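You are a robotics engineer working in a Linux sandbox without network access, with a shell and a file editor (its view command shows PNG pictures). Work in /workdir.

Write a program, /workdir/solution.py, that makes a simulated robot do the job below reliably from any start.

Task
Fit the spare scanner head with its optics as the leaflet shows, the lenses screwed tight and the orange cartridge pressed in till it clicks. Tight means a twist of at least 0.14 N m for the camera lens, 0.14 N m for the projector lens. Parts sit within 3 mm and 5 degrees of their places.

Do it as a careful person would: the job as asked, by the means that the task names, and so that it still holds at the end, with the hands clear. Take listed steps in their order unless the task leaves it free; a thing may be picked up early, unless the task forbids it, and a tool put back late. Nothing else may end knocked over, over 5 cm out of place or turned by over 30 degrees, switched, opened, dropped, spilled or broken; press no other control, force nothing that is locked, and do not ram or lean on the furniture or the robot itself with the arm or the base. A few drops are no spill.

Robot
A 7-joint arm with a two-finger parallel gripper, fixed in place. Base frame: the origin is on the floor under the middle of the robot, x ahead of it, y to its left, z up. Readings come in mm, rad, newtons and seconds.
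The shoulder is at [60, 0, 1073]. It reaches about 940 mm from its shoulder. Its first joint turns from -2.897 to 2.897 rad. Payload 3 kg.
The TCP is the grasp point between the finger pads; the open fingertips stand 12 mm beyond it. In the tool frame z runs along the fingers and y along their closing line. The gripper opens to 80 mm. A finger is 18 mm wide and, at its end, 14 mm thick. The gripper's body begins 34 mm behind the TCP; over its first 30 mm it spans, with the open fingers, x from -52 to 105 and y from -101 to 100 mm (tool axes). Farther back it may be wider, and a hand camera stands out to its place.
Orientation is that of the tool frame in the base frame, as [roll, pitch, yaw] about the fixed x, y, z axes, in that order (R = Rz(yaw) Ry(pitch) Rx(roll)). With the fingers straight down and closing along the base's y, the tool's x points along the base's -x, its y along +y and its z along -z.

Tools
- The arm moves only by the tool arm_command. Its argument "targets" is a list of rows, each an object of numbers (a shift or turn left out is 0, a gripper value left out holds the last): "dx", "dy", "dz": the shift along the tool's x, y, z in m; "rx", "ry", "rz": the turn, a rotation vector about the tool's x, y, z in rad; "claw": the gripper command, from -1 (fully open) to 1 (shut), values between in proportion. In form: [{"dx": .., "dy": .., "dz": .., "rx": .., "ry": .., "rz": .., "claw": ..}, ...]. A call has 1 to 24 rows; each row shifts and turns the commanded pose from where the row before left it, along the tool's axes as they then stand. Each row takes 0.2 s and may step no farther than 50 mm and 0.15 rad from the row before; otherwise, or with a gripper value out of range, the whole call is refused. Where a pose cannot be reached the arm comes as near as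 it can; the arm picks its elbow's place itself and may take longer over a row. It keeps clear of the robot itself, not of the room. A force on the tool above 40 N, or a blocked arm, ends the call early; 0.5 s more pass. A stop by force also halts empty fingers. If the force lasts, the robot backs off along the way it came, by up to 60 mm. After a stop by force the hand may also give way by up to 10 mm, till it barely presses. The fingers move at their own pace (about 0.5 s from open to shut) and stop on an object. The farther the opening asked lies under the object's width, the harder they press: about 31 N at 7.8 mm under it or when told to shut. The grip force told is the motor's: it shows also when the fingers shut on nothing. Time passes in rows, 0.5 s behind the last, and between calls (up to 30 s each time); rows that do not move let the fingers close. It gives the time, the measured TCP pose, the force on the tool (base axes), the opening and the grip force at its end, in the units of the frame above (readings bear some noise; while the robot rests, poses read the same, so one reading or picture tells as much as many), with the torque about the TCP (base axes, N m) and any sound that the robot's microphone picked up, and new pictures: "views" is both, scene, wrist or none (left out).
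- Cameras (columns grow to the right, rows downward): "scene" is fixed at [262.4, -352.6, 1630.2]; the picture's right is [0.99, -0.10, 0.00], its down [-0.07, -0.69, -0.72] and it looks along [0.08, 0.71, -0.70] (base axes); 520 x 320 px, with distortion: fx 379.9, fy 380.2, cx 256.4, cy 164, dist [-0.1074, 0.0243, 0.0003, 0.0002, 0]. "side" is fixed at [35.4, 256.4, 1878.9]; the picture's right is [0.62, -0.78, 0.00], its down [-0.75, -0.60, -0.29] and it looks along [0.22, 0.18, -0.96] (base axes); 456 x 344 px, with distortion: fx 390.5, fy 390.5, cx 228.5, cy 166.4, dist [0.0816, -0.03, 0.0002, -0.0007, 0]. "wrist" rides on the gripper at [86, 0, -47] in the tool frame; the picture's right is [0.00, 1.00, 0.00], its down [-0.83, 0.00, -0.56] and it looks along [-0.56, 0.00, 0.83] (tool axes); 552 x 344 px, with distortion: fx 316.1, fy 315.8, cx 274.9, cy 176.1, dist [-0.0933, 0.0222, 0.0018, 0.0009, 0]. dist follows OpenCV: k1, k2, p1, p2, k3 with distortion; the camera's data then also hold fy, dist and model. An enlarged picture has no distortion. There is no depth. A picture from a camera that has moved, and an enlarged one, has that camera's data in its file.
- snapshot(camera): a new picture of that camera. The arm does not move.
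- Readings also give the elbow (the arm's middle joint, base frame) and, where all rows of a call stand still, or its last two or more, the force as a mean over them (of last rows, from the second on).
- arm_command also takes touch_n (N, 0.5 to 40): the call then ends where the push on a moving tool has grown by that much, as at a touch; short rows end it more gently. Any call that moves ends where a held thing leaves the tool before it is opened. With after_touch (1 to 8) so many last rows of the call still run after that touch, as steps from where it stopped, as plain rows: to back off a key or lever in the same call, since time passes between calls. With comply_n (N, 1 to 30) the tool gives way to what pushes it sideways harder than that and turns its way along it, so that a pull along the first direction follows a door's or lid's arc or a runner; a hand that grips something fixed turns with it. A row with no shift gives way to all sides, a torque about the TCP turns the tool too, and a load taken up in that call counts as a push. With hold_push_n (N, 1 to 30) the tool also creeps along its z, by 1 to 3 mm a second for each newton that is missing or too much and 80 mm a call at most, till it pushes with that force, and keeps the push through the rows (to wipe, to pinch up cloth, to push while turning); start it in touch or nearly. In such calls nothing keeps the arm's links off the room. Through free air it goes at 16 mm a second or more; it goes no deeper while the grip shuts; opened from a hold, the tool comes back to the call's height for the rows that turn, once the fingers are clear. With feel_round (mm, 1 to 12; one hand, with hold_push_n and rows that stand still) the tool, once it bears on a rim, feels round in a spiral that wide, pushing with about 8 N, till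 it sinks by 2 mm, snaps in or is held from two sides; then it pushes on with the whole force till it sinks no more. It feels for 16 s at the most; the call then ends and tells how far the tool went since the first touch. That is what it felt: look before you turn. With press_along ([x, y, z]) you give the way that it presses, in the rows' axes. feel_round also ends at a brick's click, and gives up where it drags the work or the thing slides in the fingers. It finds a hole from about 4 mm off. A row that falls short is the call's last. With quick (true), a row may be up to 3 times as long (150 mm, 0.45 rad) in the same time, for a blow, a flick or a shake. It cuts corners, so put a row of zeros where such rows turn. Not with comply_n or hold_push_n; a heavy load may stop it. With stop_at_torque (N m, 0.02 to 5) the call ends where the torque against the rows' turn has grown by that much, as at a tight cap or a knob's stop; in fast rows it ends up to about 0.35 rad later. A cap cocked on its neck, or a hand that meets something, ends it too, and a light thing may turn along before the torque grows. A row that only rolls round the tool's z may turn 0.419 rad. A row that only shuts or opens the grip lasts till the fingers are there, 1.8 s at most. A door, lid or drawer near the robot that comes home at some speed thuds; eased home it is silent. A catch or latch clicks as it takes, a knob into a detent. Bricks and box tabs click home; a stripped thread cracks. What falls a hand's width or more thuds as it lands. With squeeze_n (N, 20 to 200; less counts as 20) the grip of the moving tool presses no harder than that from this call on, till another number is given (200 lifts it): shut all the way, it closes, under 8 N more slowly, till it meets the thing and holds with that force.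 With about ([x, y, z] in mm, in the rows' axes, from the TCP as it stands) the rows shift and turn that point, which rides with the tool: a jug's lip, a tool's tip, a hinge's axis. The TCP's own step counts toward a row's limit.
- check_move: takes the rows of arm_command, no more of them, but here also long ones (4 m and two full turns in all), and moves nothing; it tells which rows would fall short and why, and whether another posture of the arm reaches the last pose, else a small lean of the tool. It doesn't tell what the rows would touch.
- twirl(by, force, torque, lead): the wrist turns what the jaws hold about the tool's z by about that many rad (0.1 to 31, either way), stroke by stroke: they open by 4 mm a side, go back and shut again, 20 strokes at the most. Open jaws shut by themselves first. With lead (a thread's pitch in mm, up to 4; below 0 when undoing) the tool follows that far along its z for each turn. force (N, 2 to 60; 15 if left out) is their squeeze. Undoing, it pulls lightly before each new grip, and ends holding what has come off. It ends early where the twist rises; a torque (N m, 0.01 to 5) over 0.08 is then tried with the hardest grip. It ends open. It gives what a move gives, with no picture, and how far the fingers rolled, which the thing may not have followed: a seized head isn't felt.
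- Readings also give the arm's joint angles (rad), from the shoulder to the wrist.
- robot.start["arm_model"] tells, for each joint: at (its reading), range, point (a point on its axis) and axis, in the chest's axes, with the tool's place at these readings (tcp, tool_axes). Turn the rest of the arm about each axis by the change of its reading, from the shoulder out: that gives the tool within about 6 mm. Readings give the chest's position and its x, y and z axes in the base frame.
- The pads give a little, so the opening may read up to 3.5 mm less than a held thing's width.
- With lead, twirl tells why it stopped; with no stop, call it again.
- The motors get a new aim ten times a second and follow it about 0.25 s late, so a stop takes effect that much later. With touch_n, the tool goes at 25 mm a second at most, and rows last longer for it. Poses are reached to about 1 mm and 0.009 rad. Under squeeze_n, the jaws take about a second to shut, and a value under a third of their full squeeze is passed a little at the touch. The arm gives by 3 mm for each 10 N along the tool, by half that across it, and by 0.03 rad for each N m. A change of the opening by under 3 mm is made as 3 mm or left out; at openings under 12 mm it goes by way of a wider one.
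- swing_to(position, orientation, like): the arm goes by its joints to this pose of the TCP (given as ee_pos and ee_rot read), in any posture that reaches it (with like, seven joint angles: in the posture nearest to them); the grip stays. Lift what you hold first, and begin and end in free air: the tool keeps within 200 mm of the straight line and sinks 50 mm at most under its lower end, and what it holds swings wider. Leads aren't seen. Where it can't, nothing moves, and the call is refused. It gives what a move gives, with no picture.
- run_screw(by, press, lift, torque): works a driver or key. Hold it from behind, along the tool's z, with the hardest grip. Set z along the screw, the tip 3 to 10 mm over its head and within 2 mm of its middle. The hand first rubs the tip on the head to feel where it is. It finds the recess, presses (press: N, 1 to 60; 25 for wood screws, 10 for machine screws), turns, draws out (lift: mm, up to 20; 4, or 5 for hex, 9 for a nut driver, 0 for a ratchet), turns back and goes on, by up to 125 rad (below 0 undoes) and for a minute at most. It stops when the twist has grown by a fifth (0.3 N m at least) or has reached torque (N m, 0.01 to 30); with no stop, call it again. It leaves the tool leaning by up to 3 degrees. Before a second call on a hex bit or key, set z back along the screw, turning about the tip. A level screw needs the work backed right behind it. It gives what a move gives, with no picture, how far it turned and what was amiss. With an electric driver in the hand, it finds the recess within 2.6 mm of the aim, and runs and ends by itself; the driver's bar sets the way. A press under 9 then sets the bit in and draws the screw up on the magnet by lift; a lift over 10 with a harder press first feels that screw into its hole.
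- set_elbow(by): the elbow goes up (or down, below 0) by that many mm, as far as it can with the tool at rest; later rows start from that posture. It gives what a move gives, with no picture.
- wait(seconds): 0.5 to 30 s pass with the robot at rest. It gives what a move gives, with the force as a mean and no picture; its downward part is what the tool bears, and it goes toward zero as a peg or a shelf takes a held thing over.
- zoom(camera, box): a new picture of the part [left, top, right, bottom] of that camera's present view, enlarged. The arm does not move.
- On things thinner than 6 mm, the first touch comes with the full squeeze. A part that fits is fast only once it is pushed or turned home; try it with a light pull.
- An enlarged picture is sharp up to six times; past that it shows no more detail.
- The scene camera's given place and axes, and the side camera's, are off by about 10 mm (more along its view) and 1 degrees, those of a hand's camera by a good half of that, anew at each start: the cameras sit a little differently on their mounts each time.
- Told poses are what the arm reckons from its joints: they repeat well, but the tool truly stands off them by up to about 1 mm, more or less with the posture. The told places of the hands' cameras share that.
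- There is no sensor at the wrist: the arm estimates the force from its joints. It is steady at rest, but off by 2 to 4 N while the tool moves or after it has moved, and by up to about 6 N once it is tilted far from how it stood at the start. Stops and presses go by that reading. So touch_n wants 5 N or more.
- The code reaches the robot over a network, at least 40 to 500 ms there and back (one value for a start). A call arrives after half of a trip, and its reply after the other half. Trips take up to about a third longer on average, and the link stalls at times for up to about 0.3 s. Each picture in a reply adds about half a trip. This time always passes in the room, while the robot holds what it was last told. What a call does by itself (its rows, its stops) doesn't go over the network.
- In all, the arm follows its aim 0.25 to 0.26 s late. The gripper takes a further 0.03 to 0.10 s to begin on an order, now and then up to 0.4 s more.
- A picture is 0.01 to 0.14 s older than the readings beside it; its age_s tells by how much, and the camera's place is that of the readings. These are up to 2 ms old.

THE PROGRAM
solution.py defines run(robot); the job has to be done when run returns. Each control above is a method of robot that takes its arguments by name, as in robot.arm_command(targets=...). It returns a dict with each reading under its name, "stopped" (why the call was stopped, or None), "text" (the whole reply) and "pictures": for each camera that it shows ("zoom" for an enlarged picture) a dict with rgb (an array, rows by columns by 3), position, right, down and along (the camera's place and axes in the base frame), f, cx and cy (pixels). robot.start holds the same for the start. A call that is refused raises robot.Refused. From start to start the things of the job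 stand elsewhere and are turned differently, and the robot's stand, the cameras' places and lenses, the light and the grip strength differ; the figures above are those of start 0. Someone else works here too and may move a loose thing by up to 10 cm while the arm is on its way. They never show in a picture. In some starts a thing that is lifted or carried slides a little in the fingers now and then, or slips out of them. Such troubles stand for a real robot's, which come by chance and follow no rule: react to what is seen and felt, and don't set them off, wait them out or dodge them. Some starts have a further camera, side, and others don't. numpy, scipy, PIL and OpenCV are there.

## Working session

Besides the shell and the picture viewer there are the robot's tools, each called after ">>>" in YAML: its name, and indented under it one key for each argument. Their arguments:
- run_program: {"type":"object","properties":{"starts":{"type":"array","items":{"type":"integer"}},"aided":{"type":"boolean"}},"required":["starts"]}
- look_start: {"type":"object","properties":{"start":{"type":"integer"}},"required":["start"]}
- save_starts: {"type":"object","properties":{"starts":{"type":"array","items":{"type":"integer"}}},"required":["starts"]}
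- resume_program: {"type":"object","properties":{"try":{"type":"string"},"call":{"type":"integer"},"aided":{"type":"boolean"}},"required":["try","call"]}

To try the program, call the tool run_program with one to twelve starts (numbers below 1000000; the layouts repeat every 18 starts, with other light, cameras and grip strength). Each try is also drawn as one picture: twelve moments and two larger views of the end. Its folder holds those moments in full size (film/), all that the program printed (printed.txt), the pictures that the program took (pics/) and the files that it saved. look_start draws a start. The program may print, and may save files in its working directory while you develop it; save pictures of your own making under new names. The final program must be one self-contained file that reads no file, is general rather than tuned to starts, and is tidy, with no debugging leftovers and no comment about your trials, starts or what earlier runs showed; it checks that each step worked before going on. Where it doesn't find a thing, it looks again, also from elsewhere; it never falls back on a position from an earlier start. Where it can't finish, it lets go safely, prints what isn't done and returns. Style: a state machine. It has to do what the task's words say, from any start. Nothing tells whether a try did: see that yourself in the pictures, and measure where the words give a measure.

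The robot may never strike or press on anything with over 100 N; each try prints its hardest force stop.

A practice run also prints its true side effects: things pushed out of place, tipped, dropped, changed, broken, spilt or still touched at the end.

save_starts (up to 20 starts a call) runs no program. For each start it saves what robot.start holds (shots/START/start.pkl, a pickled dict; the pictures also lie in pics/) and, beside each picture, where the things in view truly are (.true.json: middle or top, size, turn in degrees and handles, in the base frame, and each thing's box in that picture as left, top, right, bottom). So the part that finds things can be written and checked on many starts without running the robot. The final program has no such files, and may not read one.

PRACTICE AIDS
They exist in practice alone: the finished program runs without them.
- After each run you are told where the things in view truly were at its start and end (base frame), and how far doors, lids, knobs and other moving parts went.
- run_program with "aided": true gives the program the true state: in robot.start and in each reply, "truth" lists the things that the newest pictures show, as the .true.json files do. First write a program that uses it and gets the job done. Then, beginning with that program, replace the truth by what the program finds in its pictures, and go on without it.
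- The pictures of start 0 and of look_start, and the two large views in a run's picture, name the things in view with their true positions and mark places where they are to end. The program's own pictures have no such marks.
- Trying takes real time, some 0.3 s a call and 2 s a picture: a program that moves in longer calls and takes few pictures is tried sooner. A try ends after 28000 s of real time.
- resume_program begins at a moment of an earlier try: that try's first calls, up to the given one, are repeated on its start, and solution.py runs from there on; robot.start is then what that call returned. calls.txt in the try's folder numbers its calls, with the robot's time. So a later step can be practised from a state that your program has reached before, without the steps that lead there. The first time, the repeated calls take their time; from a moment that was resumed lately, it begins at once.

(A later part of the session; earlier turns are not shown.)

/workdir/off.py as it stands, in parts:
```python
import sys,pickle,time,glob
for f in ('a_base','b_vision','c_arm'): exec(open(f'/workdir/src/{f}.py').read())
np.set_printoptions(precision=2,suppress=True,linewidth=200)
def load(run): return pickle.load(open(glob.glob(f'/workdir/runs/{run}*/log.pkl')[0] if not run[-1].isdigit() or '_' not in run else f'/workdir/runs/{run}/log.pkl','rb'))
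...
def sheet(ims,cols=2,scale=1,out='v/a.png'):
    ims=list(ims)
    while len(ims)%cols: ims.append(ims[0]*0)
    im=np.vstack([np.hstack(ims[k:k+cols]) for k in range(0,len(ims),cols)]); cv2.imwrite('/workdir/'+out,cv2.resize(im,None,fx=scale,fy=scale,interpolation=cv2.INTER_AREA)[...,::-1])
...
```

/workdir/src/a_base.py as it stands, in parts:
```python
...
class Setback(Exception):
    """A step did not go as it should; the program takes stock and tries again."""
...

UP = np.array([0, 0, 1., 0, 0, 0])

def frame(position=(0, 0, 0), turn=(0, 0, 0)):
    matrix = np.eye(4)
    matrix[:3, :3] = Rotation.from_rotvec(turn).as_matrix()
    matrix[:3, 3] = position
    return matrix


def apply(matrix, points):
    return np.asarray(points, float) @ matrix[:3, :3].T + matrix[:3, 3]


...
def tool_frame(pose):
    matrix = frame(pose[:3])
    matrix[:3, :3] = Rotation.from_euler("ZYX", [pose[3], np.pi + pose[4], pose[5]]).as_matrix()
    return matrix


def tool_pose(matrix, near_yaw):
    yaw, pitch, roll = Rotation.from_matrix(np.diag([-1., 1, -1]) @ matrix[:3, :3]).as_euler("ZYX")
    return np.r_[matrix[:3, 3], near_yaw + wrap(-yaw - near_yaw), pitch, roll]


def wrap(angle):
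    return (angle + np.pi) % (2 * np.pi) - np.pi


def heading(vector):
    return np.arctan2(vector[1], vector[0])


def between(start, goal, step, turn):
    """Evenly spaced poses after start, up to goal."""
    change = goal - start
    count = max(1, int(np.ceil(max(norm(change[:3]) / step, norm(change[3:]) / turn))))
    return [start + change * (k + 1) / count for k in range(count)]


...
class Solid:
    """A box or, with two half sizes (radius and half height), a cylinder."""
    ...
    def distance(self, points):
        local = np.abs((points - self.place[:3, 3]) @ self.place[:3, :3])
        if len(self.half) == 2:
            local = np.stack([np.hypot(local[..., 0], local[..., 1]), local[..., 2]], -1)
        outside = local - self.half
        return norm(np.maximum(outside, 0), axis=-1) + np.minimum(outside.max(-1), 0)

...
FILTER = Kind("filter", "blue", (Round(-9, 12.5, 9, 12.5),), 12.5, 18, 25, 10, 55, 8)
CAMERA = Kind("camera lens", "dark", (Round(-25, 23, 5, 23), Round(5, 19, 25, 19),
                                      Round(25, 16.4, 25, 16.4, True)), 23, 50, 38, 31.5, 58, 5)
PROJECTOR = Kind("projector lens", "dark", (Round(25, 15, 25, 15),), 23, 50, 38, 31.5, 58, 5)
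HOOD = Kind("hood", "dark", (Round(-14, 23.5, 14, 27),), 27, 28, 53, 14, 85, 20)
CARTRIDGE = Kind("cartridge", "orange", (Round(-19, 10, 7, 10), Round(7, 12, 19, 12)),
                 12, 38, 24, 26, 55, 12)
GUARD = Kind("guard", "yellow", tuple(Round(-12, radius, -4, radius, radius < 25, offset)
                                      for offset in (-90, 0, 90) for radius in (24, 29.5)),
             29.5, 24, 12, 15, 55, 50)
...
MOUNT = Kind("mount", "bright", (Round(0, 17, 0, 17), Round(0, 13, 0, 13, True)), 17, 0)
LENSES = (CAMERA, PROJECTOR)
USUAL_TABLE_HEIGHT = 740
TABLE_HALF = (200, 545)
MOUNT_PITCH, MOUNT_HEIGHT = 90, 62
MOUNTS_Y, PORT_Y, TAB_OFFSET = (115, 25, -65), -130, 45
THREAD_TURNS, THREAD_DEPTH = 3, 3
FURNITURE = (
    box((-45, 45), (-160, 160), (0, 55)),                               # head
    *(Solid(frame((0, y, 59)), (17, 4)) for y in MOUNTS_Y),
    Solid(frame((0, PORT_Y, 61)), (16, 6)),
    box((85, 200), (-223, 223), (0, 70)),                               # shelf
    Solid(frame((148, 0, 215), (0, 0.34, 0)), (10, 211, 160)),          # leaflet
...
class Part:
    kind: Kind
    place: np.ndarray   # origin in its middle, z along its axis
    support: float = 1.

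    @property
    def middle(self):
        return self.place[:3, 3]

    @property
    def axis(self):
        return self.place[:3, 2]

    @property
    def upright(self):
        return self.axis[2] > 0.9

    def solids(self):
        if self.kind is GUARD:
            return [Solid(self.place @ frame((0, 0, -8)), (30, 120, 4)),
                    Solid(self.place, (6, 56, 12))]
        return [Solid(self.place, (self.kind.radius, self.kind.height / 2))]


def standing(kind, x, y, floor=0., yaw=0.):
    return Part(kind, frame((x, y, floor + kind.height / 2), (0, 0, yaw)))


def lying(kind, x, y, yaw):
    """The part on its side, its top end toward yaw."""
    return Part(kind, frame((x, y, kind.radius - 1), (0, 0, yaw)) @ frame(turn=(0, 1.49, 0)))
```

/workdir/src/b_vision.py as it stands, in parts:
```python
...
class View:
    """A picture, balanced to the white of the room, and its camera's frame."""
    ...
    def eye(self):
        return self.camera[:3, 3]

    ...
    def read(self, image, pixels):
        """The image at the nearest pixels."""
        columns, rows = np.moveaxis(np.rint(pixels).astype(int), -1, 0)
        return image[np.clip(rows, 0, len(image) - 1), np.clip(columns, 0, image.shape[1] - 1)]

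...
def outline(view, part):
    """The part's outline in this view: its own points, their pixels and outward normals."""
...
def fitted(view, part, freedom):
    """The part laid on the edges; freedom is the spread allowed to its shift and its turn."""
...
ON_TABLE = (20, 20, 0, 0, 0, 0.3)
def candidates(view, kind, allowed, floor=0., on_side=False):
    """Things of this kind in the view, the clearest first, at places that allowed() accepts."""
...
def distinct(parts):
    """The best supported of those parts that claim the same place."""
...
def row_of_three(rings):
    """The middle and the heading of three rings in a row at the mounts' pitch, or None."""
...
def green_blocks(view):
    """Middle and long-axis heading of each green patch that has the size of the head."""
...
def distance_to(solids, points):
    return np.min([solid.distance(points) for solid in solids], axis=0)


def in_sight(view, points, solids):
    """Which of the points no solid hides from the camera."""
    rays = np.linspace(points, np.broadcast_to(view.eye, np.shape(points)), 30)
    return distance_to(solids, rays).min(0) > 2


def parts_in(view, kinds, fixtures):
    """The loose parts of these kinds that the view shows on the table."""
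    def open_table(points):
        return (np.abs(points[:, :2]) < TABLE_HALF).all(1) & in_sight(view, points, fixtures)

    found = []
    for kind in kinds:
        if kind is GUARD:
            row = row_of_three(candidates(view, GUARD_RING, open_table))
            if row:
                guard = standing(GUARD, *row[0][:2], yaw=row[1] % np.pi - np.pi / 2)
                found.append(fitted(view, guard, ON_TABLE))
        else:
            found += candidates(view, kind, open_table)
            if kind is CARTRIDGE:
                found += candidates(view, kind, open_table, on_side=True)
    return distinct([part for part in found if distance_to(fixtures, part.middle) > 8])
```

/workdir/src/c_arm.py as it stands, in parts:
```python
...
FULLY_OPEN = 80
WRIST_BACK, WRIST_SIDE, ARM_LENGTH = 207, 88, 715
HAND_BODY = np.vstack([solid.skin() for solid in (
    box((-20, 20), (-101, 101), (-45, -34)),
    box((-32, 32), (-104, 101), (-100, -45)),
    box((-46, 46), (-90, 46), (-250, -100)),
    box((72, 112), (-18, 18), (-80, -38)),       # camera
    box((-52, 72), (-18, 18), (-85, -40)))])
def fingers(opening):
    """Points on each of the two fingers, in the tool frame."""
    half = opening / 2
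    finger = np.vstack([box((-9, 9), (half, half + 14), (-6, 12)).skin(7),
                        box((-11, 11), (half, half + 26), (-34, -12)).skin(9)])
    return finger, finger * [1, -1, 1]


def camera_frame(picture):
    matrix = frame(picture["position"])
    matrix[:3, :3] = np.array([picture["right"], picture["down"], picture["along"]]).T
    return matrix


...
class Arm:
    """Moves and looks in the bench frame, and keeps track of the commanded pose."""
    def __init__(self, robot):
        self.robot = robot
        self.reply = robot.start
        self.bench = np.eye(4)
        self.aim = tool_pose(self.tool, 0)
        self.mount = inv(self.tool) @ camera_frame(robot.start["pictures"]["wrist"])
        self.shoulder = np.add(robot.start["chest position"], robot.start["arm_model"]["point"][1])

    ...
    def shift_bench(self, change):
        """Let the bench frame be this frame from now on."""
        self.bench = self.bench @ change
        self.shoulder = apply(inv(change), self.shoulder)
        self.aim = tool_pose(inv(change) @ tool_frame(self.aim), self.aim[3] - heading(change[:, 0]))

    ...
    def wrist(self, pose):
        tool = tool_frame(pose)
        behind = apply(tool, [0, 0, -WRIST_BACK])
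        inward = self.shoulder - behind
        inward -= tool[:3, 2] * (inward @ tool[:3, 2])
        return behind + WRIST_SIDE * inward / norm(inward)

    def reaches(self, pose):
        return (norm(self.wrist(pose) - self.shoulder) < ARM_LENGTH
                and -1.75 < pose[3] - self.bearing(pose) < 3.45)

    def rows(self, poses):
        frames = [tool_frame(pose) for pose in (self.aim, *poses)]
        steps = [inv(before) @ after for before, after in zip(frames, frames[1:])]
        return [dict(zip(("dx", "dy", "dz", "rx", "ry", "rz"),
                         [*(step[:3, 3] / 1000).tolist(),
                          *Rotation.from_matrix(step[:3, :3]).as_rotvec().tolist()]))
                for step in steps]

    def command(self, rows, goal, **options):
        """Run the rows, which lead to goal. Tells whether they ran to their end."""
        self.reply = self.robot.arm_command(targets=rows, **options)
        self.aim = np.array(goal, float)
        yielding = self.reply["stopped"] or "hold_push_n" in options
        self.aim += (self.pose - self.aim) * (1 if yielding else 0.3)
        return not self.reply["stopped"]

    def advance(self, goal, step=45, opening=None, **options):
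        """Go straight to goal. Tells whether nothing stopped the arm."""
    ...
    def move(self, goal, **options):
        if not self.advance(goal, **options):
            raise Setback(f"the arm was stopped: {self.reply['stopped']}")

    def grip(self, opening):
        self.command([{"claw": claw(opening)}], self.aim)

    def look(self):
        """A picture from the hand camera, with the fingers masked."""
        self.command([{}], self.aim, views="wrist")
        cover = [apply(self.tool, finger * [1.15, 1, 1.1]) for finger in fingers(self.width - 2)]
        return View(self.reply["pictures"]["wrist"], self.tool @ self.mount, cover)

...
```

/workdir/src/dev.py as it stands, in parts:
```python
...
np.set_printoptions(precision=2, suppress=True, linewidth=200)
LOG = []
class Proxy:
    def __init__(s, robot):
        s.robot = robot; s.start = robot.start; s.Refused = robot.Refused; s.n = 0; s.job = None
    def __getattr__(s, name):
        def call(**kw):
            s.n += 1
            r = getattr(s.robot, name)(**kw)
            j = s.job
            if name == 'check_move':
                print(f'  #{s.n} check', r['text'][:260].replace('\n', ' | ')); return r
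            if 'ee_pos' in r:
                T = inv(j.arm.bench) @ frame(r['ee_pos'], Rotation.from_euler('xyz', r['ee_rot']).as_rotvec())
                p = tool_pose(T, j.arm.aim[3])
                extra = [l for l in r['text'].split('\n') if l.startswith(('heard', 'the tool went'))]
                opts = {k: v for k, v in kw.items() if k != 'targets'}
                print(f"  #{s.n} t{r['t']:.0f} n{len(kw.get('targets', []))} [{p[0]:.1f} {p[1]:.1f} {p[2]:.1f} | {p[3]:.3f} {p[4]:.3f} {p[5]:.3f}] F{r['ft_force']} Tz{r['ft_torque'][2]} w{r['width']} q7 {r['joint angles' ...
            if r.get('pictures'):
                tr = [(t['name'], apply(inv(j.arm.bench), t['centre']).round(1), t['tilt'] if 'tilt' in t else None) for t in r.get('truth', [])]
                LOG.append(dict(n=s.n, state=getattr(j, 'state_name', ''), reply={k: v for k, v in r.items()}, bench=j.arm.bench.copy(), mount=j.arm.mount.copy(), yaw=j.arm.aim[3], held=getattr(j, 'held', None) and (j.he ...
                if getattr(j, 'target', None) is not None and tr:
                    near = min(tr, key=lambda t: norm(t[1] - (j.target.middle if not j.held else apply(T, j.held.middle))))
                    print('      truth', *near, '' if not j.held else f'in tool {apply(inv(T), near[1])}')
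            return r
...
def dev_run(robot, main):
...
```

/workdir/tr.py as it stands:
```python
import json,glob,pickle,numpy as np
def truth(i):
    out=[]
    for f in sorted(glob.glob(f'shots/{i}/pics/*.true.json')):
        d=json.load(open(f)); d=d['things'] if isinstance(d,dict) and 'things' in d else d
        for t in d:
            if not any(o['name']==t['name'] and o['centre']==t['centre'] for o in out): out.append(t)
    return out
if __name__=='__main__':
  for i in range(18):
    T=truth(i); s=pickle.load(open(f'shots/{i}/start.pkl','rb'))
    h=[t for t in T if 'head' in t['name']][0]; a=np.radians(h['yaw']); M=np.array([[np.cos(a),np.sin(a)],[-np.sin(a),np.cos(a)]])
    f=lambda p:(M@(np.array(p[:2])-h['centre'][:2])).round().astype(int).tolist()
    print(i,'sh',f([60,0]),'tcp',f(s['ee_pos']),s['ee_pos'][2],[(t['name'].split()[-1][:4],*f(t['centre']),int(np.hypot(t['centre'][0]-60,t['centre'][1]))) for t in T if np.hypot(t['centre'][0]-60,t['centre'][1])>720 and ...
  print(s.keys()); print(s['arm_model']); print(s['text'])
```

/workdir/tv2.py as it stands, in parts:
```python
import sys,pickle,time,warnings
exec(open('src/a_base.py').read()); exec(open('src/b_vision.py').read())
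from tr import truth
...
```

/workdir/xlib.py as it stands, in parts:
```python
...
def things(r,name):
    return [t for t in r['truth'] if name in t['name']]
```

View /workdir/v/a.png

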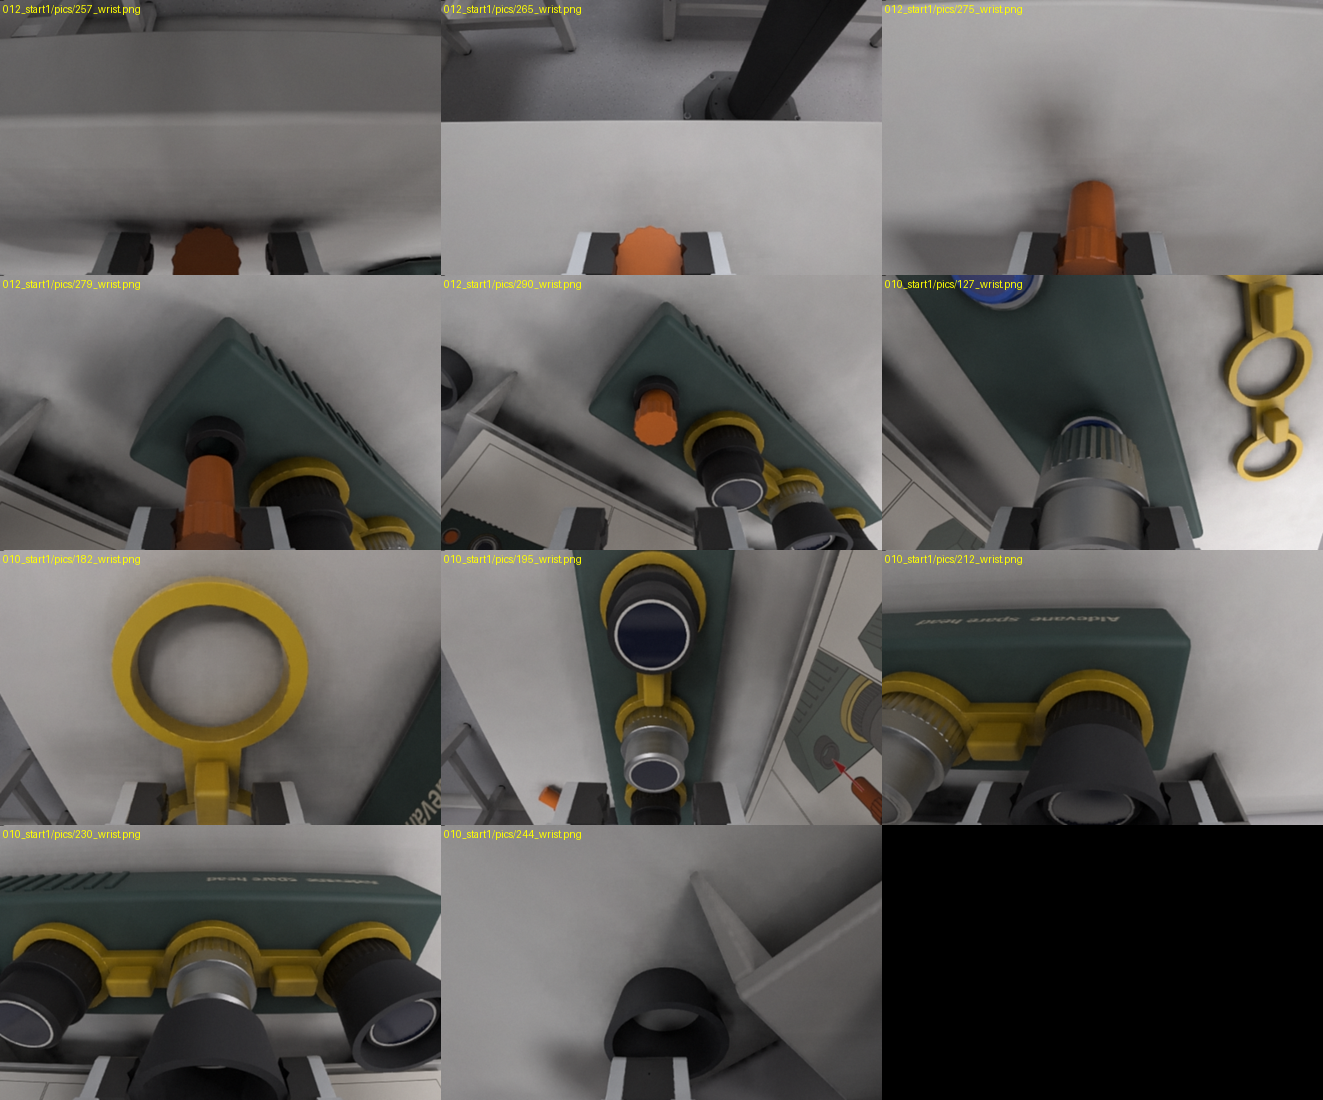

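```bash
cd /workdir && python3 - <<'E'
p='src/a_base.py'; s=open(p).read()
s=s.replace('''    support: float = 1.

''','''    support: float = 1.     # share of its outline that lies on edges in the picture

''')
s=s.replace("    place: np.ndarray   # origin in its middle, z along its axis","    place: np.ndarray       # origin in its middle, z along its axis")
s=s.replace('''        return [Solid(self.place, (self.kind.radius, self.kind.height / 2))]
''','''        return [Solid(self.place, (self.kind.radius, self.kind.height / 2))]

    def skin(self):
        return np.vstack([solid.skin(8) for solid in self.solids()])

    def seen_from(self, matrix):
        return Part(self.kind, matrix @ self.place)
''')
open(p,'w').write(s)
p='src/b_vision.py'; s=open(p).read()
s=s.replace('''    return distinct([part for part in found if distance_to(fixtures, part.middle) > 8])''','''    return distinct([part for part in found if part.support > 0.65 and open_table(part.middle[None])[0]])''')
open(p,'w').write(s)
p='src/c_arm.py'; s=open(p).read()
s=s.replace("HAND_BODY = np.vstack([solid.skin() for solid in (","HAND_BODY = np.vstack([solid.skin(14) for solid in (")
s=s.replace('''        self.reply = robot.start
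''','''        self.reply = robot.start
        self.sounds = ""
''')
s=s.replace('''        self.aim = np.array(goal, float)
''','''        self.sounds += str(self.reply.get("heard", ""))
        self.aim = np.array(goal, float)
''')
s=s.replace('''    def command(self, rows''','''    def can_follow(self, poses):
        """Whether the robot itself finds this path within reach."""
        path = [pose for start, goal in zip((self.aim, *poses), poses)
                for pose in between(start, goal, 400, 0.9)]
        try:
            return "fall short" not in self.robot.check_move(targets=self.rows(path))["text"]
        except self.robot.Refused:
            return False

    def command(self, rows''')
s=s.replace('''    def grip(self, opening):''','''    def roll(self, angle, step, **options):
        """Turn the hand clockwise about its own axis. Tells whether nothing stopped it."""
        count = int(np.ceil(abs(angle) / step))
        return self.command([{"rz": angle / count}] * count, self.aim - angle * YAW, **options)

    def grip(self, opening):''')
open(p,'w').write(s)
p='src/a_base.py'; s=open(p).read()
s=s.replace("UP = np.array([0, 0, 1., 0, 0, 0])","UP, YAW, PITCH = np.eye(6)[2:5]")
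open(p,'w').write(s)
E
cat > src/d_plan.py <<'E'


# ---------------------------------------------------------------- planning

HOVER = 95
FINGER_ROOM = 16
LEAN_TO_PICK, TURN_TO_STAND = -0.38, 1.42


@dataclass
class Grasp:
    pose: np.ndarray
    width: float
    purpose: str        # "fit" the part, "stand" it up, or only "shift" it to a better place

    @property
    def opening(self):
        return min(self.width + FINGER_ROOM, FULLY_OPEN)

    def backed(self, distance):
        return np.r_[apply(tool_frame(self.pose), [0, 0, -distance]), self.pose[3:]]


def grip_at(point, tips, yaw, pitch=0., roll=0., width=0.):
    """The pose over point with the lowest corner of the fingers at the height tips."""
    drop = 12 * np.cos(pitch) + 9 * abs(np.sin(pitch)) + (width / 2 + 20) * abs(np.sin(roll))
    return np.array([point[0], point[1], tips + drop, yaw, pitch, roll])


def grasp_choices(part):
    """Groups of grasps of the part, the most useful group first."""
    kind, turns = part.kind, np.array([-2, -1, 0, 1, 2]) * np.pi
    floor = part.middle[2] - kind.height / 2
    if kind is GUARD:
        tabs = apply(part.place, [[0, -TAB_OFFSET, 0], [0, TAB_OFFSET, 0]])
        yaw = heading(part.place[:, 0])
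        yield [Grasp(grip_at(tab, floor + kind.tips, across), kind.width, "fit")
               for tab in tabs for across in yaw + np.pi / 2 + turns]
        yield [Grasp(grip_at(tab, floor + kind.tips, along), 22, "shift")
               for tab in tabs for along in yaw + turns]
    elif part.upright:
        for leans in ((0,), (-0.2, 0.2), (-0.35, 0.4), (0.55,), (0.7,), (0.85,)):
            yield [Grasp(grip_at(part.middle, floor + kind.tips, yaw, lean), kind.width,
                         "shift" if lean else "fit")
                   for lean in leans for yaw in np.arange(-2.55, 4.3, 0.15)]
    else:
        yaw, width = heading(-part.axis), 2 * kind.radius
        tips = max(part.middle[2] - 10, 2.5)
        top = part.middle + part.axis * (kind.height / 2 - 5)
        yield [Grasp(grip_at(top, tips, along, LEAN_TO_PICK), width, "stand")
               for along in yaw + turns[::2]]
        for leans, rolls in (((0,), (0,)), ((-0.3, 0, 0.3, 0.6), (-0.15, 0, 0.15))):
            yield [Grasp(grip_at(top, tips, along, lean, roll, width), width, "shift")
                   for along in yaw + turns for lean in leans for roll in rolls]


class Bench:
    """What stands where, and the ways for the hand among these things."""

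    def __init__(self, arm):
        self.arm = arm
        self.loose, self.fitted = [], []

    def fixtures(self):
        return [*FURNITURE, *(solid for part in self.fitted for solid in part.solids())]

    def obstacles(self, but=None):
        return self.fixtures() + [solid for part in self.loose if part is not but
                                  for solid in part.solids()]

    def note(self, view, kinds):
        """Bring the loose parts up to date with this view."""
        found = parts_in(view, kinds, self.fixtures())
        for part in self.loose:
            pixels = outline(view, part)[1]
            plain = (view.read(view.free, pixels).all()
                     and in_sight(view, part.skin()[::9] + [0, 0, 4], self.obstacles(part)).all())
            if not (plain and fitted(view, part, ON_TABLE).support < 0.5):
                found.append(Part(part.kind, part.place, 0.5))
        self.loose = distinct(found)

    def clearance(self, poses, opening, held=None, but=None):
        """The least gap between the hand, with what it holds, and the things around."""
        shape = np.vstack([HAND_BODY, *fingers(opening), *([held.skin()] if held else [])])
        solids, least = self.obstacles(but), np.inf
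        for pose in poses:
            points = apply(tool_frame(pose), shape)
            near = [solid for solid in solids if solid.distance(pose[:3]) < 150] + list(FURNITURE[-2:])
            least = min(least, distance_to(near, points).min(), points[:, 2].min() + 8,
                        distance_to(solids, self.arm.wrist(pose)) - 65)
        return least

    def grasps(self, part):
        """The grasps of the part that are in reach and leave room, the best first."""
        narrow = []
        for group in grasp_choices(part):
            rated = []
            for grasp in group:
                way = [grasp.pose, grasp.backed(30), grasp.backed(HOVER)]
                if self.arm.reaches(way[0]) and self.arm.reaches(way[2]):
                    room = self.clearance(way, grasp.opening, but=part)
                    handy = np.pi / 2 if part.kind is GUARD and grasp.purpose == "fit" else 0
                    rated.append((min(room, 9) - abs(grasp.pose[3] - handy), room, grasp))
            rated.sort(key=lambda entry: -entry[0])
            yield from [grasp for _, room, grasp in rated if room >= 4][:4]
            narrow += [(room, grasp) for _, room, grasp in rated if 1 < room < 4]
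        yield from [grasp for _, grasp in sorted(narrow, key=lambda entry: -entry[0])[:4]]

    def routes(self, goal, opening, held=None):
        """Clear ways from the arm's pose to goal, the lowest and shortest first."""
        start = self.arm.aim
        margin = min(14, self.clearance([start, goal], opening, held) - 1)
        for rise, lane in product((0, 20, 45, 80, 130), (None, -20, -110, -250)):
            level = max(start[2], goal[2]) + rise
            way = [np.r_[pose[:2], level, pose[3:]] for pose in (start, goal)]
            if lane is not None:
                way[1:1] = [np.r_[min(pose[0], lane), pose[1:]] for pose in way]
            way = [pose for before, pose in zip((start, *way), (*way, goal))
                   if np.abs(pose - before).max() > 1e-6]
            poses = [pose for before, after in zip((start, *way), way)
                     for pose in between(before, after, 25, 0.2)]
            if all(self.arm.reaches(pose) for pose in poses[:-1]) and all(
                    self.clearance([pose], opening, held) >= margin for pose in poses):
                yield way

    def way_to(self, goal, opening, held=None, then=()):
        """A clear way to goal that the robot can follow, and on through then; or None."""
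        for _, way in zip(range(2), self.routes(np.array(goal, float), opening, held)):
            if self.arm.can_follow([*way, *then]):
                return way
        return None

    def rests(self, held, grasp):
        """Poses that set the held part on free table, from where it can be taken as it should be."""
        here = self.arm.aim
        pitch = grasp.pose[4] + TURN_TO_STAND * (grasp.purpose == "stand")
        spots = product(range(-150, 30, 30), range(-360, 361, 40), np.arange(-2.4, 4.3, 0.3))
        for x, y, yaw in sorted(spots, key=lambda spot: np.hypot(spot[0] - here[0], spot[1] - here[1])
                                + 50 * abs(spot[2] - here[3])):
            pose = np.array([x, y, 0, yaw, pitch, grasp.pose[5]])
            part = held.seen_from(tool_frame(pose))
            skin = part.skin()
            pose[2] = -skin[:, 2].min()
            if (np.abs(skin[:, :2]).max(0) > np.subtract(TABLE_HALF, 15)).any():
                continue
            part = held.seen_from(tool_frame(pose))
            if part.upright:
                part = standing(part.kind, *part.middle[:2], yaw=heading(part.place[:, 0]))
            if (self.arm.reaches(pose) and distance_to(self.obstacles(), part.skin()).min() > 20
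                    and self.clearance([pose, pose + 50 * UP], grasp.opening) > 7
                    and self.easy_to_take(part)):
                yield pose, part

    def easy_to_take(self, part):
        return any(self.arm.reaches(grasp.pose - 25 * np.r_[self.inward(part), 0, 0, 0, 0])
                   and abs(grasp.pose[3]) < 2 and self.clearance([grasp.pose], grasp.opening) > 8
                   for grasp in next(grasp_choices(part)))

    def inward(self, part):
        toward = (self.arm.shoulder - part.middle)[:2]
        return toward / norm(toward)
E
cat > src/e_job.py <<'E'


# ---------------------------------------------------------------- the job

STEPS = (*((FILTER, y) for y in MOUNTS_Y),
         *zip((CAMERA, PROJECTOR, CAMERA), MOUNTS_Y),
         (GUARD, MOUNTS_Y[1]),
         *((HOOD, y) for y in MOUNTS_Y),
         (CARTRIDGE, PORT_Y))
CALIBRATION_POSES = ((-30, 25, 180, 0, 0, 0), (-20, 60, 150, 0.9, 0, 0), (-20, 50, 140, 0, 0, -0.3),
                     (-25, 25, 140, 0, 0.4, 0), (-10, 25, 112, 0, 0, 0), (-50, 25, 150, 0, -0.25, 0),
                     (-20, 0, 140, 0, 0, 0.3), (-20, -10, 150, -0.9, 0, 0))
SURVEY_POSES = ((-105, -300, 270, 0, 0.15, 0), (-105, 0, 270, 0, 0.15, 0), (-105, 300, 270, 0, 0.15, 0))
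SEARCH_POSES = ((-60, 400, 230, 0.3, 0, 0), (-30, 250, 230, -0.5, 0, 0), (-150, 130, 230, 0, 0.2, 0),
                (-150, -130, 230, 0, 0.2, 0), (-30, -250, 230, 0.5, 0, 0), (-60, -400, 230, -0.3, 0, 0))
PARK_POSE = (-110, 0, 260, 0, 0, 0)
STROKE = 2.4
TOUCH = 8
MOST_SETBACKS = 5


class Job:
    """The state machine: each state is a method that returns the next state."""

    def __init__(self, robot):
        self.arm = Arm(robot)
        self.bench = Bench(self.arm)
        self.calibrated = False
        self.setbacks = 0
        self.target = None      # the loose part that the hand is after
        self.grasp = None
        self.held = None        # the part in the hand, in the tool frame

    def run(self):
        state = self.find_head
        while state:
            try:
                state = state()
            except (Setback, self.arm.robot.Refused) as setback:
                print(f"{state.__name__}: {setback}")
                self.setbacks += 1
                if state == self.give_up:
                    break
                state = self.recover if self.setbacks <= MOST_SETBACKS else self.give_up
        left = STEPS[len(self.bench.fitted):]
        print("Not done: " + ", ".join(kind.name for kind, _ in left) if left else "The head is fitted.")

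    @property
    def kind(self):
        return STEPS[len(self.bench.fitted)][0]

    @property
    def seat(self):
        kind, y = STEPS[len(self.bench.fitted)]
        return standing(kind, 0, y, kind.seat)

    def observe(self):
        view = self.arm.look()
        self.bench.note(view, dict.fromkeys(kind for kind, _ in STEPS[len(self.bench.fitted):]))
        return view

    def follow(self, way, opening=None):
        for pose in way:
            self.arm.move(pose, opening=opening)

    def travel(self, goal):
        """Go to goal by a clear way, if there is one."""
        way = self.bench.way_to(goal, self.arm.width, self.held)
        self.follow(way or [])
        return way is not None

    # ---- taking stock

    def find_head(self):
        """Find the head from afar, then its mounts from above."""
        arm = self.arm
        pictures = arm.robot.start["pictures"]
        if self.setbacks:
            pictures = {name: arm.robot.snapshot(camera=name)["pictures"][name] for name in pictures}
        blocks = sorted((block for picture in pictures.values()
                         for block in green_blocks(View(picture, camera_frame(picture)))),
                        key=lambda block: block[0])
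        if not blocks:
            arm.move(arm.aim + 0.5 * YAW)
            raise Setback("the head is not in sight")
        _, middle, along = blocks[self.setbacks % len(blocks)]
        yaw = heading(middle) + wrap(2 * (along + np.pi / 2 - heading(middle))) / 2
        arm.shift_bench(inv(arm.bench) @ frame((*middle, USUAL_TABLE_HEIGHT), (0, 0, yaw)))
        self.follow([np.r_[-110, arm.aim[1], 260, arm.aim[3:]], (-90, MOUNTS_Y[1], 230, 0, 0, 0)])
        row = row_of_three(candidates(arm.look(), MOUNT, lambda spots: np.abs(spots[:, 0]) < 110,
                                      MOUNT_HEIGHT))
        if not row:
            raise Setback("the mounts are not in sight")
        arm.shift_bench(frame((*row[0][:2], 0), (0, 0, row[1] % np.pi - np.pi / 2))
                        @ frame((0, -MOUNTS_Y[1], 0)))
        return self.calibrate

    def calibrate(self):
        shots = []
        for pose in CALIBRATION_POSES:
            self.arm.move(pose)
            shots.append((self.arm.look(), self.arm.tool))
        self.arm.calibrate(shots)
        self.arm.move(self.arm.aim + 60 * UP)
        self.calibrated, self.setbacks = True, 0
        return self.survey

    def survey(self):
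        """Look over the whole table, and from more places while the next part is missing."""
        for count, pose in enumerate(SURVEY_POSES + SEARCH_POSES):
            if count >= len(SURVEY_POSES) and any(part.kind is self.kind for part in self.bench.loose):
                break
            if self.travel(pose):
                self.observe()
        if not any(part.kind is self.kind for part in self.bench.loose):
            raise Setback(f"no {self.kind.name} is to be seen")
        return self.choose

    # ---- picking up

    def choose(self):
        """Pick the part for the next step and go to where it can be seen closely."""
        if len(self.bench.fitted) == len(STEPS):
            return self.park
        parts = [part for part in self.bench.loose if part.kind is self.kind]
        if not parts:
            return self.survey
        for part in sorted(parts, key=lambda part: norm(part.middle - self.arm.shoulder)):
            for grasp in self.bench.grasps(part):
                way = self.bench.way_to(grasp.backed(HOVER), max(grasp.opening, self.arm.width),
                                        then=[grasp.pose])
                if way is not None:
                    self.target, self.grasp = part, grasp
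                    self.follow(way, grasp.opening)
                    return self.sight
        raise Setback(f"the {self.kind.name} cannot be reached")

    def sight(self):
        """Measure the part from just above; if it has moved, plan anew."""
        view = self.observe()
        expected = self.target
        self.target = next((part for part in self.bench.loose if part.kind is expected.kind
                            and norm(part.middle - expected.middle) < 6), None)
        if self.target is None:
            return self.choose
        self.target.place = fitted(view, self.target, ON_TABLE).place
        gap, grasp = min(((norm((grasp.pose - self.grasp.pose) * [1, 1, 1, 40, 400, 400]), grasp)
                          for group in grasp_choices(self.target) for grasp in group),
                         key=lambda entry: entry[0])
        if gap > 10 or self.bench.clearance([grasp.pose], grasp.opening, but=self.target) < 0.5:
            return self.choose
        self.grasp = grasp
        return self.take

    def take(self):
        arm, grasp = self.arm, self.grasp
        arm.move(grasp.backed(34))
        arm.move(grasp.pose, step=5, touch_n=TOUCH + 2)
        arm.grip(0)
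        if not -5 < arm.width - grasp.width < 2.5:
            raise Setback(f"the fingers did not close on the {self.kind.name}")
        self.bench.loose.remove(self.target)
        self.held = centred(self.target.seen_from(inv(arm.tool)), grasp)
        arm.look()
        arm.move(arm.aim + 40 * UP, step=20)
        return self.bring if grasp.purpose == "fit" else self.set_down

    def set_down(self):
        """Put the held part where, and the way round that, it is easy to take."""
        arm = self.arm
        for _, (pose, part) in zip(range(12), self.bench.rests(self.held, self.grasp)):
            way = self.bench.way_to(pose + 30 * UP, arm.width, self.held, then=[pose])
            if way is not None:
                self.follow(way)
                arm.look()
                arm.advance(pose - 4 * UP, step=4, touch_n=TOUCH)
                self.let_go(self.grasp.opening, 50)
                self.bench.loose.append(part)
                return self.choose
        raise Setback(f"there is no free place for the {self.kind.name}")

    def let_go(self, opening, rise):
        self.arm.grip(opening)
        self.held = None
        self.arm.move(self.arm.aim + rise * UP, step=25)

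    # ---- fitting

    def seated_pose(self, yaw):
        """The tool pose at which the held part sits upright in its seat."""
        tool = tool_frame([0, 0, 0, yaw, 0, 0])
        tool = frame(turn=np.cross(tool[:3, :3] @ self.held.axis, [0, 0, 1])) @ tool
        tool[:3, 3] = self.seat.middle - tool[:3, :3] @ self.held.middle
        return tool_pose(tool, yaw)

    def bring(self):
        """Carry the part over its seat."""
        yaw = {GUARD: np.copysign(np.pi / 2, self.grasp.pose[3]), CARTRIDGE: 0.8,
               CAMERA: STROKE / 2, PROJECTOR: STROKE / 2}.get(self.kind, 0)
        self.goal = self.seated_pose(yaw)
        if not self.travel(self.goal + (self.kind.entry + 16) * UP):
            raise Setback(f"there is no way to the seat of the {self.kind.name}")
        self.arm.look()
        self.arm.sounds = ""
        return self.insert

    def insert(self):
        """Lower the part till it bears; where it has caught on a rim, feel for the way in."""
        arm = self.arm
        allowed = 4.5 if self.kind is CARTRIDGE else 2.5
        for _ in range(3):
            arm.advance(self.goal - 4 * UP, step=4, touch_n=TOUCH)
            if arm.width < self.grasp.width - 6:
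                raise Setback(f"the {self.kind.name} slipped out of the fingers")
            if arm.pose[2] - self.goal[2] < allowed:
                return self.screw if self.kind in LENSES else self.release
            arm.command([{}] * 3, arm.aim, hold_push_n=12, feel_round=3)
            self.goal[:2] = arm.pose[:2]
        raise Setback(f"the {self.kind.name} does not go in")

    def screw(self):
        """Turn the lens in, stroke by stroke, slowly toward the end, till it is tight."""
        arm, thread, turned = self.arm, THREAD_TURNS * 2 * np.pi, 0.
        while turned < thread + 2 * np.pi:
            start, idle = arm.pose[3], arm.reply["ft_torque"][2]
            if turned < thread - 1:
                free = arm.roll(min(STROKE, thread - 0.6 - turned), 0.4, stop_at_torque=0.45)
            else:
                free = arm.roll(STROKE - 0.1, 0.1, stop_at_torque=0.4)
            turned += start - arm.pose[3]
            if not free and turned > thread - 0.5:
                arm.roll(0.12, 0.02)
                if arm.reply["ft_torque"][2] - idle > 0.3:
                    return self.release
            arm.grip(self.grasp.width + 10)
            arm.roll(arm.aim[3] - STROKE / 2, 0.4)
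            sunk = THREAD_DEPTH * min(turned / thread, 1)
            arm.move(grip_at(self.seat.middle, self.kind.seat + self.kind.tips - sunk, STROKE / 2))
            arm.grip(0)
        raise Setback(f"the {self.kind.name} does not come tight")

    def release(self):
        opening = self.grasp.width + 10
        if self.kind is CARTRIDGE:
            self.let_go(opening, 25)
            return self.press
        self.let_go(opening, HOVER)
        return self.inspect

    def press(self):
        """Push on the cartridge's cap with the shut fingers till it clicks."""
        arm = self.arm
        home = grip_at(self.seat.middle, CARTRIDGE.seat + CARTRIDGE.height, arm.aim[3])
        arm.grip(0)
        arm.move(home + 10 * UP)
        arm.advance(home - 2 * UP, step=3, touch_n=TOUCH)
        for force in (24, 30):
            arm.command([{}] * 10, arm.aim, hold_push_n=force)
            if "snap" in arm.sounds or "click" in arm.sounds:
                arm.move(home + HOVER * UP, step=25)
                return self.inspect
        raise Setback("the cartridge did not click")

    def inspect(self):
        """See that the part sits in its place."""
        self.arm.look()
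        seat = self.seat
        if self.kind in LENSES:
            seat.middle[2] -= THREAD_DEPTH
        self.bench.fitted.append(seat)
        self.setbacks = 0
        return self.choose

    # ---- ending, and getting over a setback

    def recover(self):
        if not self.calibrated:
            return self.find_head
        if self.held and self.arm.width > self.grasp.width - 6:
            self.arm.move(self.arm.aim + 60 * UP, step=20)
            return self.set_down
        self.let_go(self.grasp.opening if self.grasp else FULLY_OPEN, 60 * (self.arm.aim[2] < 200))
        return self.survey

    def give_up(self):
        self.travel(PARK_POSE)

    def park(self):
        self.travel(PARK_POSE)
        self.arm.look()


def centred(held, grasp):
    """The part as the closing pads leave it: midway between them and square to them."""
    if held.kind is GUARD:
        edge = held.place[:3, int(grasp.purpose == "fit")]
        square = frame(turn=(0, 0, -wrap(2 * heading(edge)) / 2))
        held = held.seen_from(square)
        held.middle[1] = 0 if grasp.purpose == "fit" else np.copysign(TAB_OFFSET, held.middle[1])
    else:
        held.middle[1] = 0
    return held


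def run(robot):
    Job(robot).run()
E
python3 - <<'E'
p='/workdir/src/dev.py'; s=open(p).read()
s=s.replace("LOG = []","LOG = []\nTRACE = open('trace.txt', 'w', buffering=1)\ndef trace(*a): print(*a, file=TRACE)")
s=s.replace("print(f'  #{s.n} check'","trace(f'  #{s.n} check'").replace('print(f"  #{s.n} t','trace(f"  #{s.n} t').replace("print('      truth'","trace('      truth'")
s=s.replace("held=getattr(j, 'held', None) and (j.held.kind.name, j.held.place.copy())))","held=j.held and (j.held.kind.name, j.held.place.copy()), step=len(j.bench.fitted), target=j.target and (j.target.kind.name, j.target.place.copy()), loose=[(q.kind.name, q.place.copy()) for q in j.bench.loose]))")
s+='''
def wrap_state(name):
    f = getattr(Job, name)
    def g(self):
        self.state_name = name
        trace(f'== {name} step {len(self.bench.fitted)} cpu {time.process_time():.0f}')
        try:
            r = f(self)
        except Exception as e:
            trace('   !!', repr(e)); raise
        if name == 'survey': trace('   loose', [(q.kind.name[:4], *q.middle[:2].round().astype(int).tolist()) for q in self.bench.loose])
        if name == 'sight' and self.target: trace('   target', self.target.kind.name, self.target.middle, self.target.axis, round(float(self.target.support), 2), self.grasp)
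        if name == 'take': trace('   held', self.held.middle, self.held.axis)
        if name == 'bring': trace('   goal', self.goal)
        return r
    g.__name__ = name
    setattr(Job, name, g)
for _n in STATES: wrap_state(_n)
def run(robot):
    def main(proxy):
        proxy.job = Job(proxy); proxy.job.run()
    dev_run(robot, main)
'''
s=s.replace("for _n in STATES:","for _n in 'find_head calibrate survey choose sight take set_down bring insert screw release press inspect recover give_up park'.split():")
open(p,'w').write(s)
E
cat > build.sh <<'E'
#!/bin/bash
cd /workdir; cat src/a_base.py src/b_vision.py src/c_arm.py src/d_plan.py src/e_job.py > final.py
if [ "$1" = final ]; then cp final.py solution.py; else cat final.py src/dev.py > solution.py; fi
python3 -m py_compile solution.py && wc -l solution.py
E
chmod +x build.sh; ./build.sh; sed -i "s/('a_base','b_vision','c_arm')/('a_base','b_vision','c_arm','d_plan','e_job')/" off.py
cat > plan_test.py <<'E'
from off import *
from tr import truth
HEAD={0:(378,400),2:(520,470),6:(590,470),8:(520,470),9:(484,470),10:(555,435)}
class FakeRobot:
    Refused=KeyError
    def __init__(s,st): s.start=st
    def check_move(s,targets): return {'text':'ok'}
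NAME={'blue filter':FILTER,'lens hood':HOOD,'yellow lens guard':GUARD,'camera lens':CAMERA,'projector lens':PROJECTOR,'drying cartridge':CARTRIDGE}
for i in map(int,sys.argv[1:]):
    st=pickle.load(open(f'shots/{i}/start.pkl','rb')); T=truth(i); h=[t for t in T if 'head' in t['name']]
    m,a=(h[0]['centre'][:2],np.radians(h[0]['yaw']+90)) if h else (HEAD[i],np.pi/4)
    arm=Arm(FakeRobot(st)); arm.shift_bench(frame((*m,740),(0,0,a))); b=Bench(arm)
    for t in T:
        if t['name'] in NAME:
            k=NAME[t['name']]; c=apply(inv(arm.bench),t['centre']); y=np.radians(t['yaw'])-a
            b.loose.append(lying(k,c[0],c[1],y+np.pi) if k is CARTRIDGE else standing(k,c[0],c[1],yaw=y-np.pi/2))
    out=[]; t0=time.time(); arm.aim=np.array(PARK_POSE,float)
    for kind,y in STEPS:
        part=sorted([p for p in b.loose if p.kind is kind],key=lambda p:norm(p.middle-arm.shoulder))[0]
        for _ in range(3):
            g=None
            for g in b.grasps(part):
                w=b.way_to(g.backed(HOVER),g.opening)
                if w is not None: break
            if g is None or w is None: out.append(f'{kind.name[:4]}{part.middle[:2].round()} NONE'); break
            room=b.clearance([g.pose],g.opening,but=part)
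            if g.purpose!='fit' or room<6 or abs(g.pose[3])>1.8: out.append(f'{kind.name[:4]}{part.middle[:2].round()} {g.purpose} {g.pose[3:]} room {room:.0f}')
            b.loose.remove(part); arm.aim=g.pose+40*UP
            if g.purpose=='fit': break
            held=centred(part.seen_from(inv(tool_frame(g.pose))),g)
            for pose,part in b.rests(held,g):
                if b.way_to(pose+30*UP,g.width,held) is not None: break
            else: out.append('NO REST'); break
            out.append(f'  -> {pose}'); b.loose.append(part); arm.aim=pose+50*UP
        b.fitted.append(standing(kind,0,y,kind.seat)); arm.aim=np.array([0,y,200,0,0,0.])
    print(i,round(time.time()-t0),'s',*out,sep='\n   ' )
E
(python3 plan_test.py 0 1 2 3 4 5 6 7 8 > v/p1.txt 2>&1 &  python3 plan_test.py 9 10 11 12 13 14 15 16 17 > v/p2.txt 2>&1; wait); cat v/p1.txt v/p2.txt | paste -s | sed 's/\t   / | /g; s/\t/\n/g; s/  */ /g'
```

```text
1181 solution.py
0 | 4 | s | filt[ 82. 478.] shift [-0. -0.2 0. ] room 18 | -> [ 0. 360. 23.55 -0.3 -0.2 0. ] | guar[-115. -84.] shift [0.19 0. 0. ] room 23 | -> [-120. 200. 27. -0. 0. 0.] | hood[ 53. -250.] shift [ 1.5 -0.2 0. ] room 10 | -> [ 0. -240. 27.55 1.5 -0.2 0. ] | cart[-110. -283.] shift [0.28 0. 0. ] room 10 | -> [ -90. -280. 16.99 1.5 0. 0. ] | cart[ -91. -294.] stand [-1.64 -0.38 0. ] room 11 | -> [ -90. -280. 34.26 -1.5 1.04 0. ]
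1 | 3 | s | filt[ 29. 211.] shift [-1.05 -0.2 0. ] room 4 | -> [ 0. 320. 23.55 -1.2 -0.2 0. ] | guar[-121. 52.] shift [0. 0. 0.] room 23 | -> [-120. 120. 27. -0. 0. 0.] | hood[ 127. -276.] NONE | cart[-138. -151.] shift [-0.79 -0.3 -0.15] room 11 | -> [-150. -200. 23.78 -1.2 -0.3 -0.15] | cart[-154. -187.] stand [ 1.94 -0.38 0. ] room 11 | -> [-150. -200. 34.26 1.8 1.04 0. ]
2 | 4 | s | filt[ 49. 250.] shift [1.65 0.2 0. ] room 9 | -> [ 0. 240. 23.55 1.8 0.2 0. ] | filt[104. 320.] shift [2.55 0.4 0. ] room 13 | -> [ 0. 240. 24.56 2.4 0.4 0. ] | guar[-108. 5.] shift [-0.02 0. 0. ] room 16 | -> [-120. 200. 27. -0. 0. 0.] | hood[ 28. -201.] shift [-1.95 0.85 0. ] room 2 | -> [ 0. -240. 28.68 -1.8 0.85 0. ] | cart[ 32. -375.] stand [ 1.06 -0.38 0. ] room 10 | -> [ 0. -360. 34.49 1.8 1.04 0. ]
3 | 2 | s | filt[128. 272.] shift [2.4 0.7 0. ] room 5 | -> [ 0. 320. 24.98 2.1 0.7 0. ] | cart[ 97. -285.] shift [-1.13 0.3 -0.15] room 4 | -> [ 0. -320. 23.78 -1.2 0.3 -0.15] | cart[ 6. -333.] stand [-1.2 -0.38 0. ] room 11 | -> [ 0. -320. 34.26 -1.5 1.04 0. ]
4 | 2 | s | guar[-103. -3.] shift [0.03 0. 0. ] room 14 | -> [-120. 200. 27. -0. 0. 0.] | cart[ -75. -214.] shift [-0.26 -0.3 -0.15] room 11 | -> [ -60. -240. 23.78 -1.2 -0.3 -0.15] | cart[ -64. -227.] stand [ 1.94 -0.38 0. ] room 11 | -> [ -60. -240. 34.26 3. 1.04 0. ]
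5 | 2 | s | guar[-120. -18.] shift [0.09 0. 0. ] room 23 | -> [-120. 200. 27. -0. 0. 0.] | hood[ 115. -265.] NONE | cart[-146. -207.] stand [ 2.18 -0.38 0. ] room 9 | -> [-150. -200. 34.49 2.1 1.04 0. ]
6 | 2 | s | proj[ 91. 304.] shift [-0.3 -0.35 0. ] room 18 | -> [ 0. 320. 45.86 -0.3 -0.35 0. ] | guar[-110. -12.] shift [-0.12 0. 0. ] room 20 | -> [-120. 120. 27. -0. 0. 0.] | hood[ 124. -264.] NONE | cart[ 30. -262.] stand [ 0.68 -0.38 0. ] room 11 | -> [ -30. -320. 34.49 1.5 1.04 0. ]
7 | 4 | s | filt[ 82. 264.] shift [-0.75 -0.35 0. ] room 9 | -> [-120. 200. 24.36 -0.9 -0.35 0. ] | guar[-94. 40.] shift [0.03 0. 0. ] room 12 | -> [-120. 240. 27. -0. 0. 0.] | cart[-172. 22.] shift [1.57 0. 0. ] room 10 | -> [-150. 40. 16.99 2.4 0. 0. ] | cart[-140. 31.] stand [-0.74 -0.38 0. ] room 11 | -> [-150. 40. 34.26 1.8 1.04 0. ]
8 | 2 | s | guar[-100. -23.] shift [0.05 0. 0. ] room 13 | -> [-120. 200. 27. -0. 0. 0.] | hood[ 99. -379.] shift [-0. -0.35 0. ] room 22 | -> [ 0. -360. 28.36 -0. -0.35 0. ] | cart[-167. -325.] stand [-0.31 -0.38 0. ] room 10 | -> [-150. -320. 34.49 -0. 1.04 0. ]
9 | 1 | s | guar[-130. 8.] fit [1.66 0. 0. ] room 5 | cart[-177. -257.] stand [ 1.26 -0.38 0. ] room 10 | -> [-150. -280. 34.49 1.2 1.04 0. ]
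10 | 3 | s | filt[ 30. 224.] shift [1.95 0.2 0. ] room 2 | -> [-60. 360. 23.55 1.8 0.2 0. ] | hood[ 110. -282.] NONE | cart[-103. -334.] stand [-1.26 -0.38 0. ] room 10 | -> [-120. -320. 34.49 -1.8 1.04 0. ]
11 | 2 | s | filt[ 13. 448.] shift [-0. -0.2 0. ] room 18 | -> [ 0. 360. 23.55 -0. -0.2 0. ] | came[134. 262.] NONE | hood[ 28. -224.] fit [0.9 0. 0. ] room 5 | hood[ 117. -301.] shift [ 0.6 -0.2 0. ] room 6 | -> [ 0. -240. 27.55 0.6 -0.2 0. ] | cart[ 27. -339.] stand [-1.34 -0.38 0. ] room 11 | -> [ 0. -320. 34.49 -1.5 1.04 0. ]
12 | 2 | s | guar[-117. 0.] shift [0.03 0. 0. ] room 23 | -> [-120. 200. 27. -0. 0. 0.] | hood[ 54. -249.] shift [ 1.5 -0.2 0. ] room 10 | -> [ 0. -240. 27.55 1.5 -0.2 0. ] | cart[-180. 16.] stand [ 1.92 -0.38 0. ] room 10 | -> [-150. 0. 34.49 1.8 1.04 0. ]
13 | 2 | s | filt[-42. 199.] fit [-0.75 0. 0. ] room 6 | filt[ 27. 216.] shift [-1.05 -0.2 0. ] room 6 | -> [ 0. 240. 23.55 -1.2 -0.2 0. ] | guar[-124. -57.] fit [1.85 0. 0. ] room 6 | hood[ 126. -287.] NONE | cart[-149. -230.] stand [ 1.88 -0.38 0. ] room 10 | -> [-150. -240. 34.49 1.8 1.04 0. ]
14 | 2 | s | filt[ 60. 245.] shift [1.65 0.2 0. ] room 4 | -> [ 0. 240. 23.55 2.1 0.2 0. ] | filt[148. 380.] shift [3.15 0.85 0. ] room 6 | -> [ 0. 280. 24.68 1.5 0.85 0. ] | hood[ 86. -317.] shift [ 0.3 -0.35 0. ] room 18 | -> [ 0. -320. 28.36 0.3 -0.35 0. ] | cart[-84. -36.] NONE
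15 | 3 | s | proj[139. 311.] shift [2.55 0.85 0. ] room 13 | -> [ 0. 320. 46.18 2.4 0.85 0. ] | guar[-124. -16.] shift [-0.07 0. 0. ] room 23 | -> [-120. 200. 27. -0. 0. 0.] | hood[ 49. -249.] fit [-0. 0. 0.] room 4 | cart[ 115. -307.] NONE
16 | 2 | s | guar[-111. -1.] shift [-0.09 0. 0. ] room 15 | -> [-120. 200. 27. -0. 0. 0.] | cart[ 103. -245.] NONE
17 | 2 | s | filt[154. 297.] NONE | guar[-143. -13.] fit [1.54 0. 0. ] room 6 | cart[ -89. -253.] stand [ 0.24 -0.38 0. ] room 10 | -> [ -90. -280. 34.49 -0. 1.04 0. ]
```

```bash
cd /workdir && python3 - <<'E'
from off import *
L=pickle.load(open('runs/007_start1/log.pkl','rb'))
ims=[]
for e in L[:4]:
    v=View(e['pic'],camera_frame(e['pic'])); T=np.eye(4); T[:3,:3]=e['R']; T[:3,3]=e['p']
    im=cv2.resize(e['pic']['rgb'],None,fx=1.5,fy=1.5,interpolation=cv2.INTER_CUBIC); ims.append(im)
sheet(ims,2,1)
E
```

```text
(no output)
```

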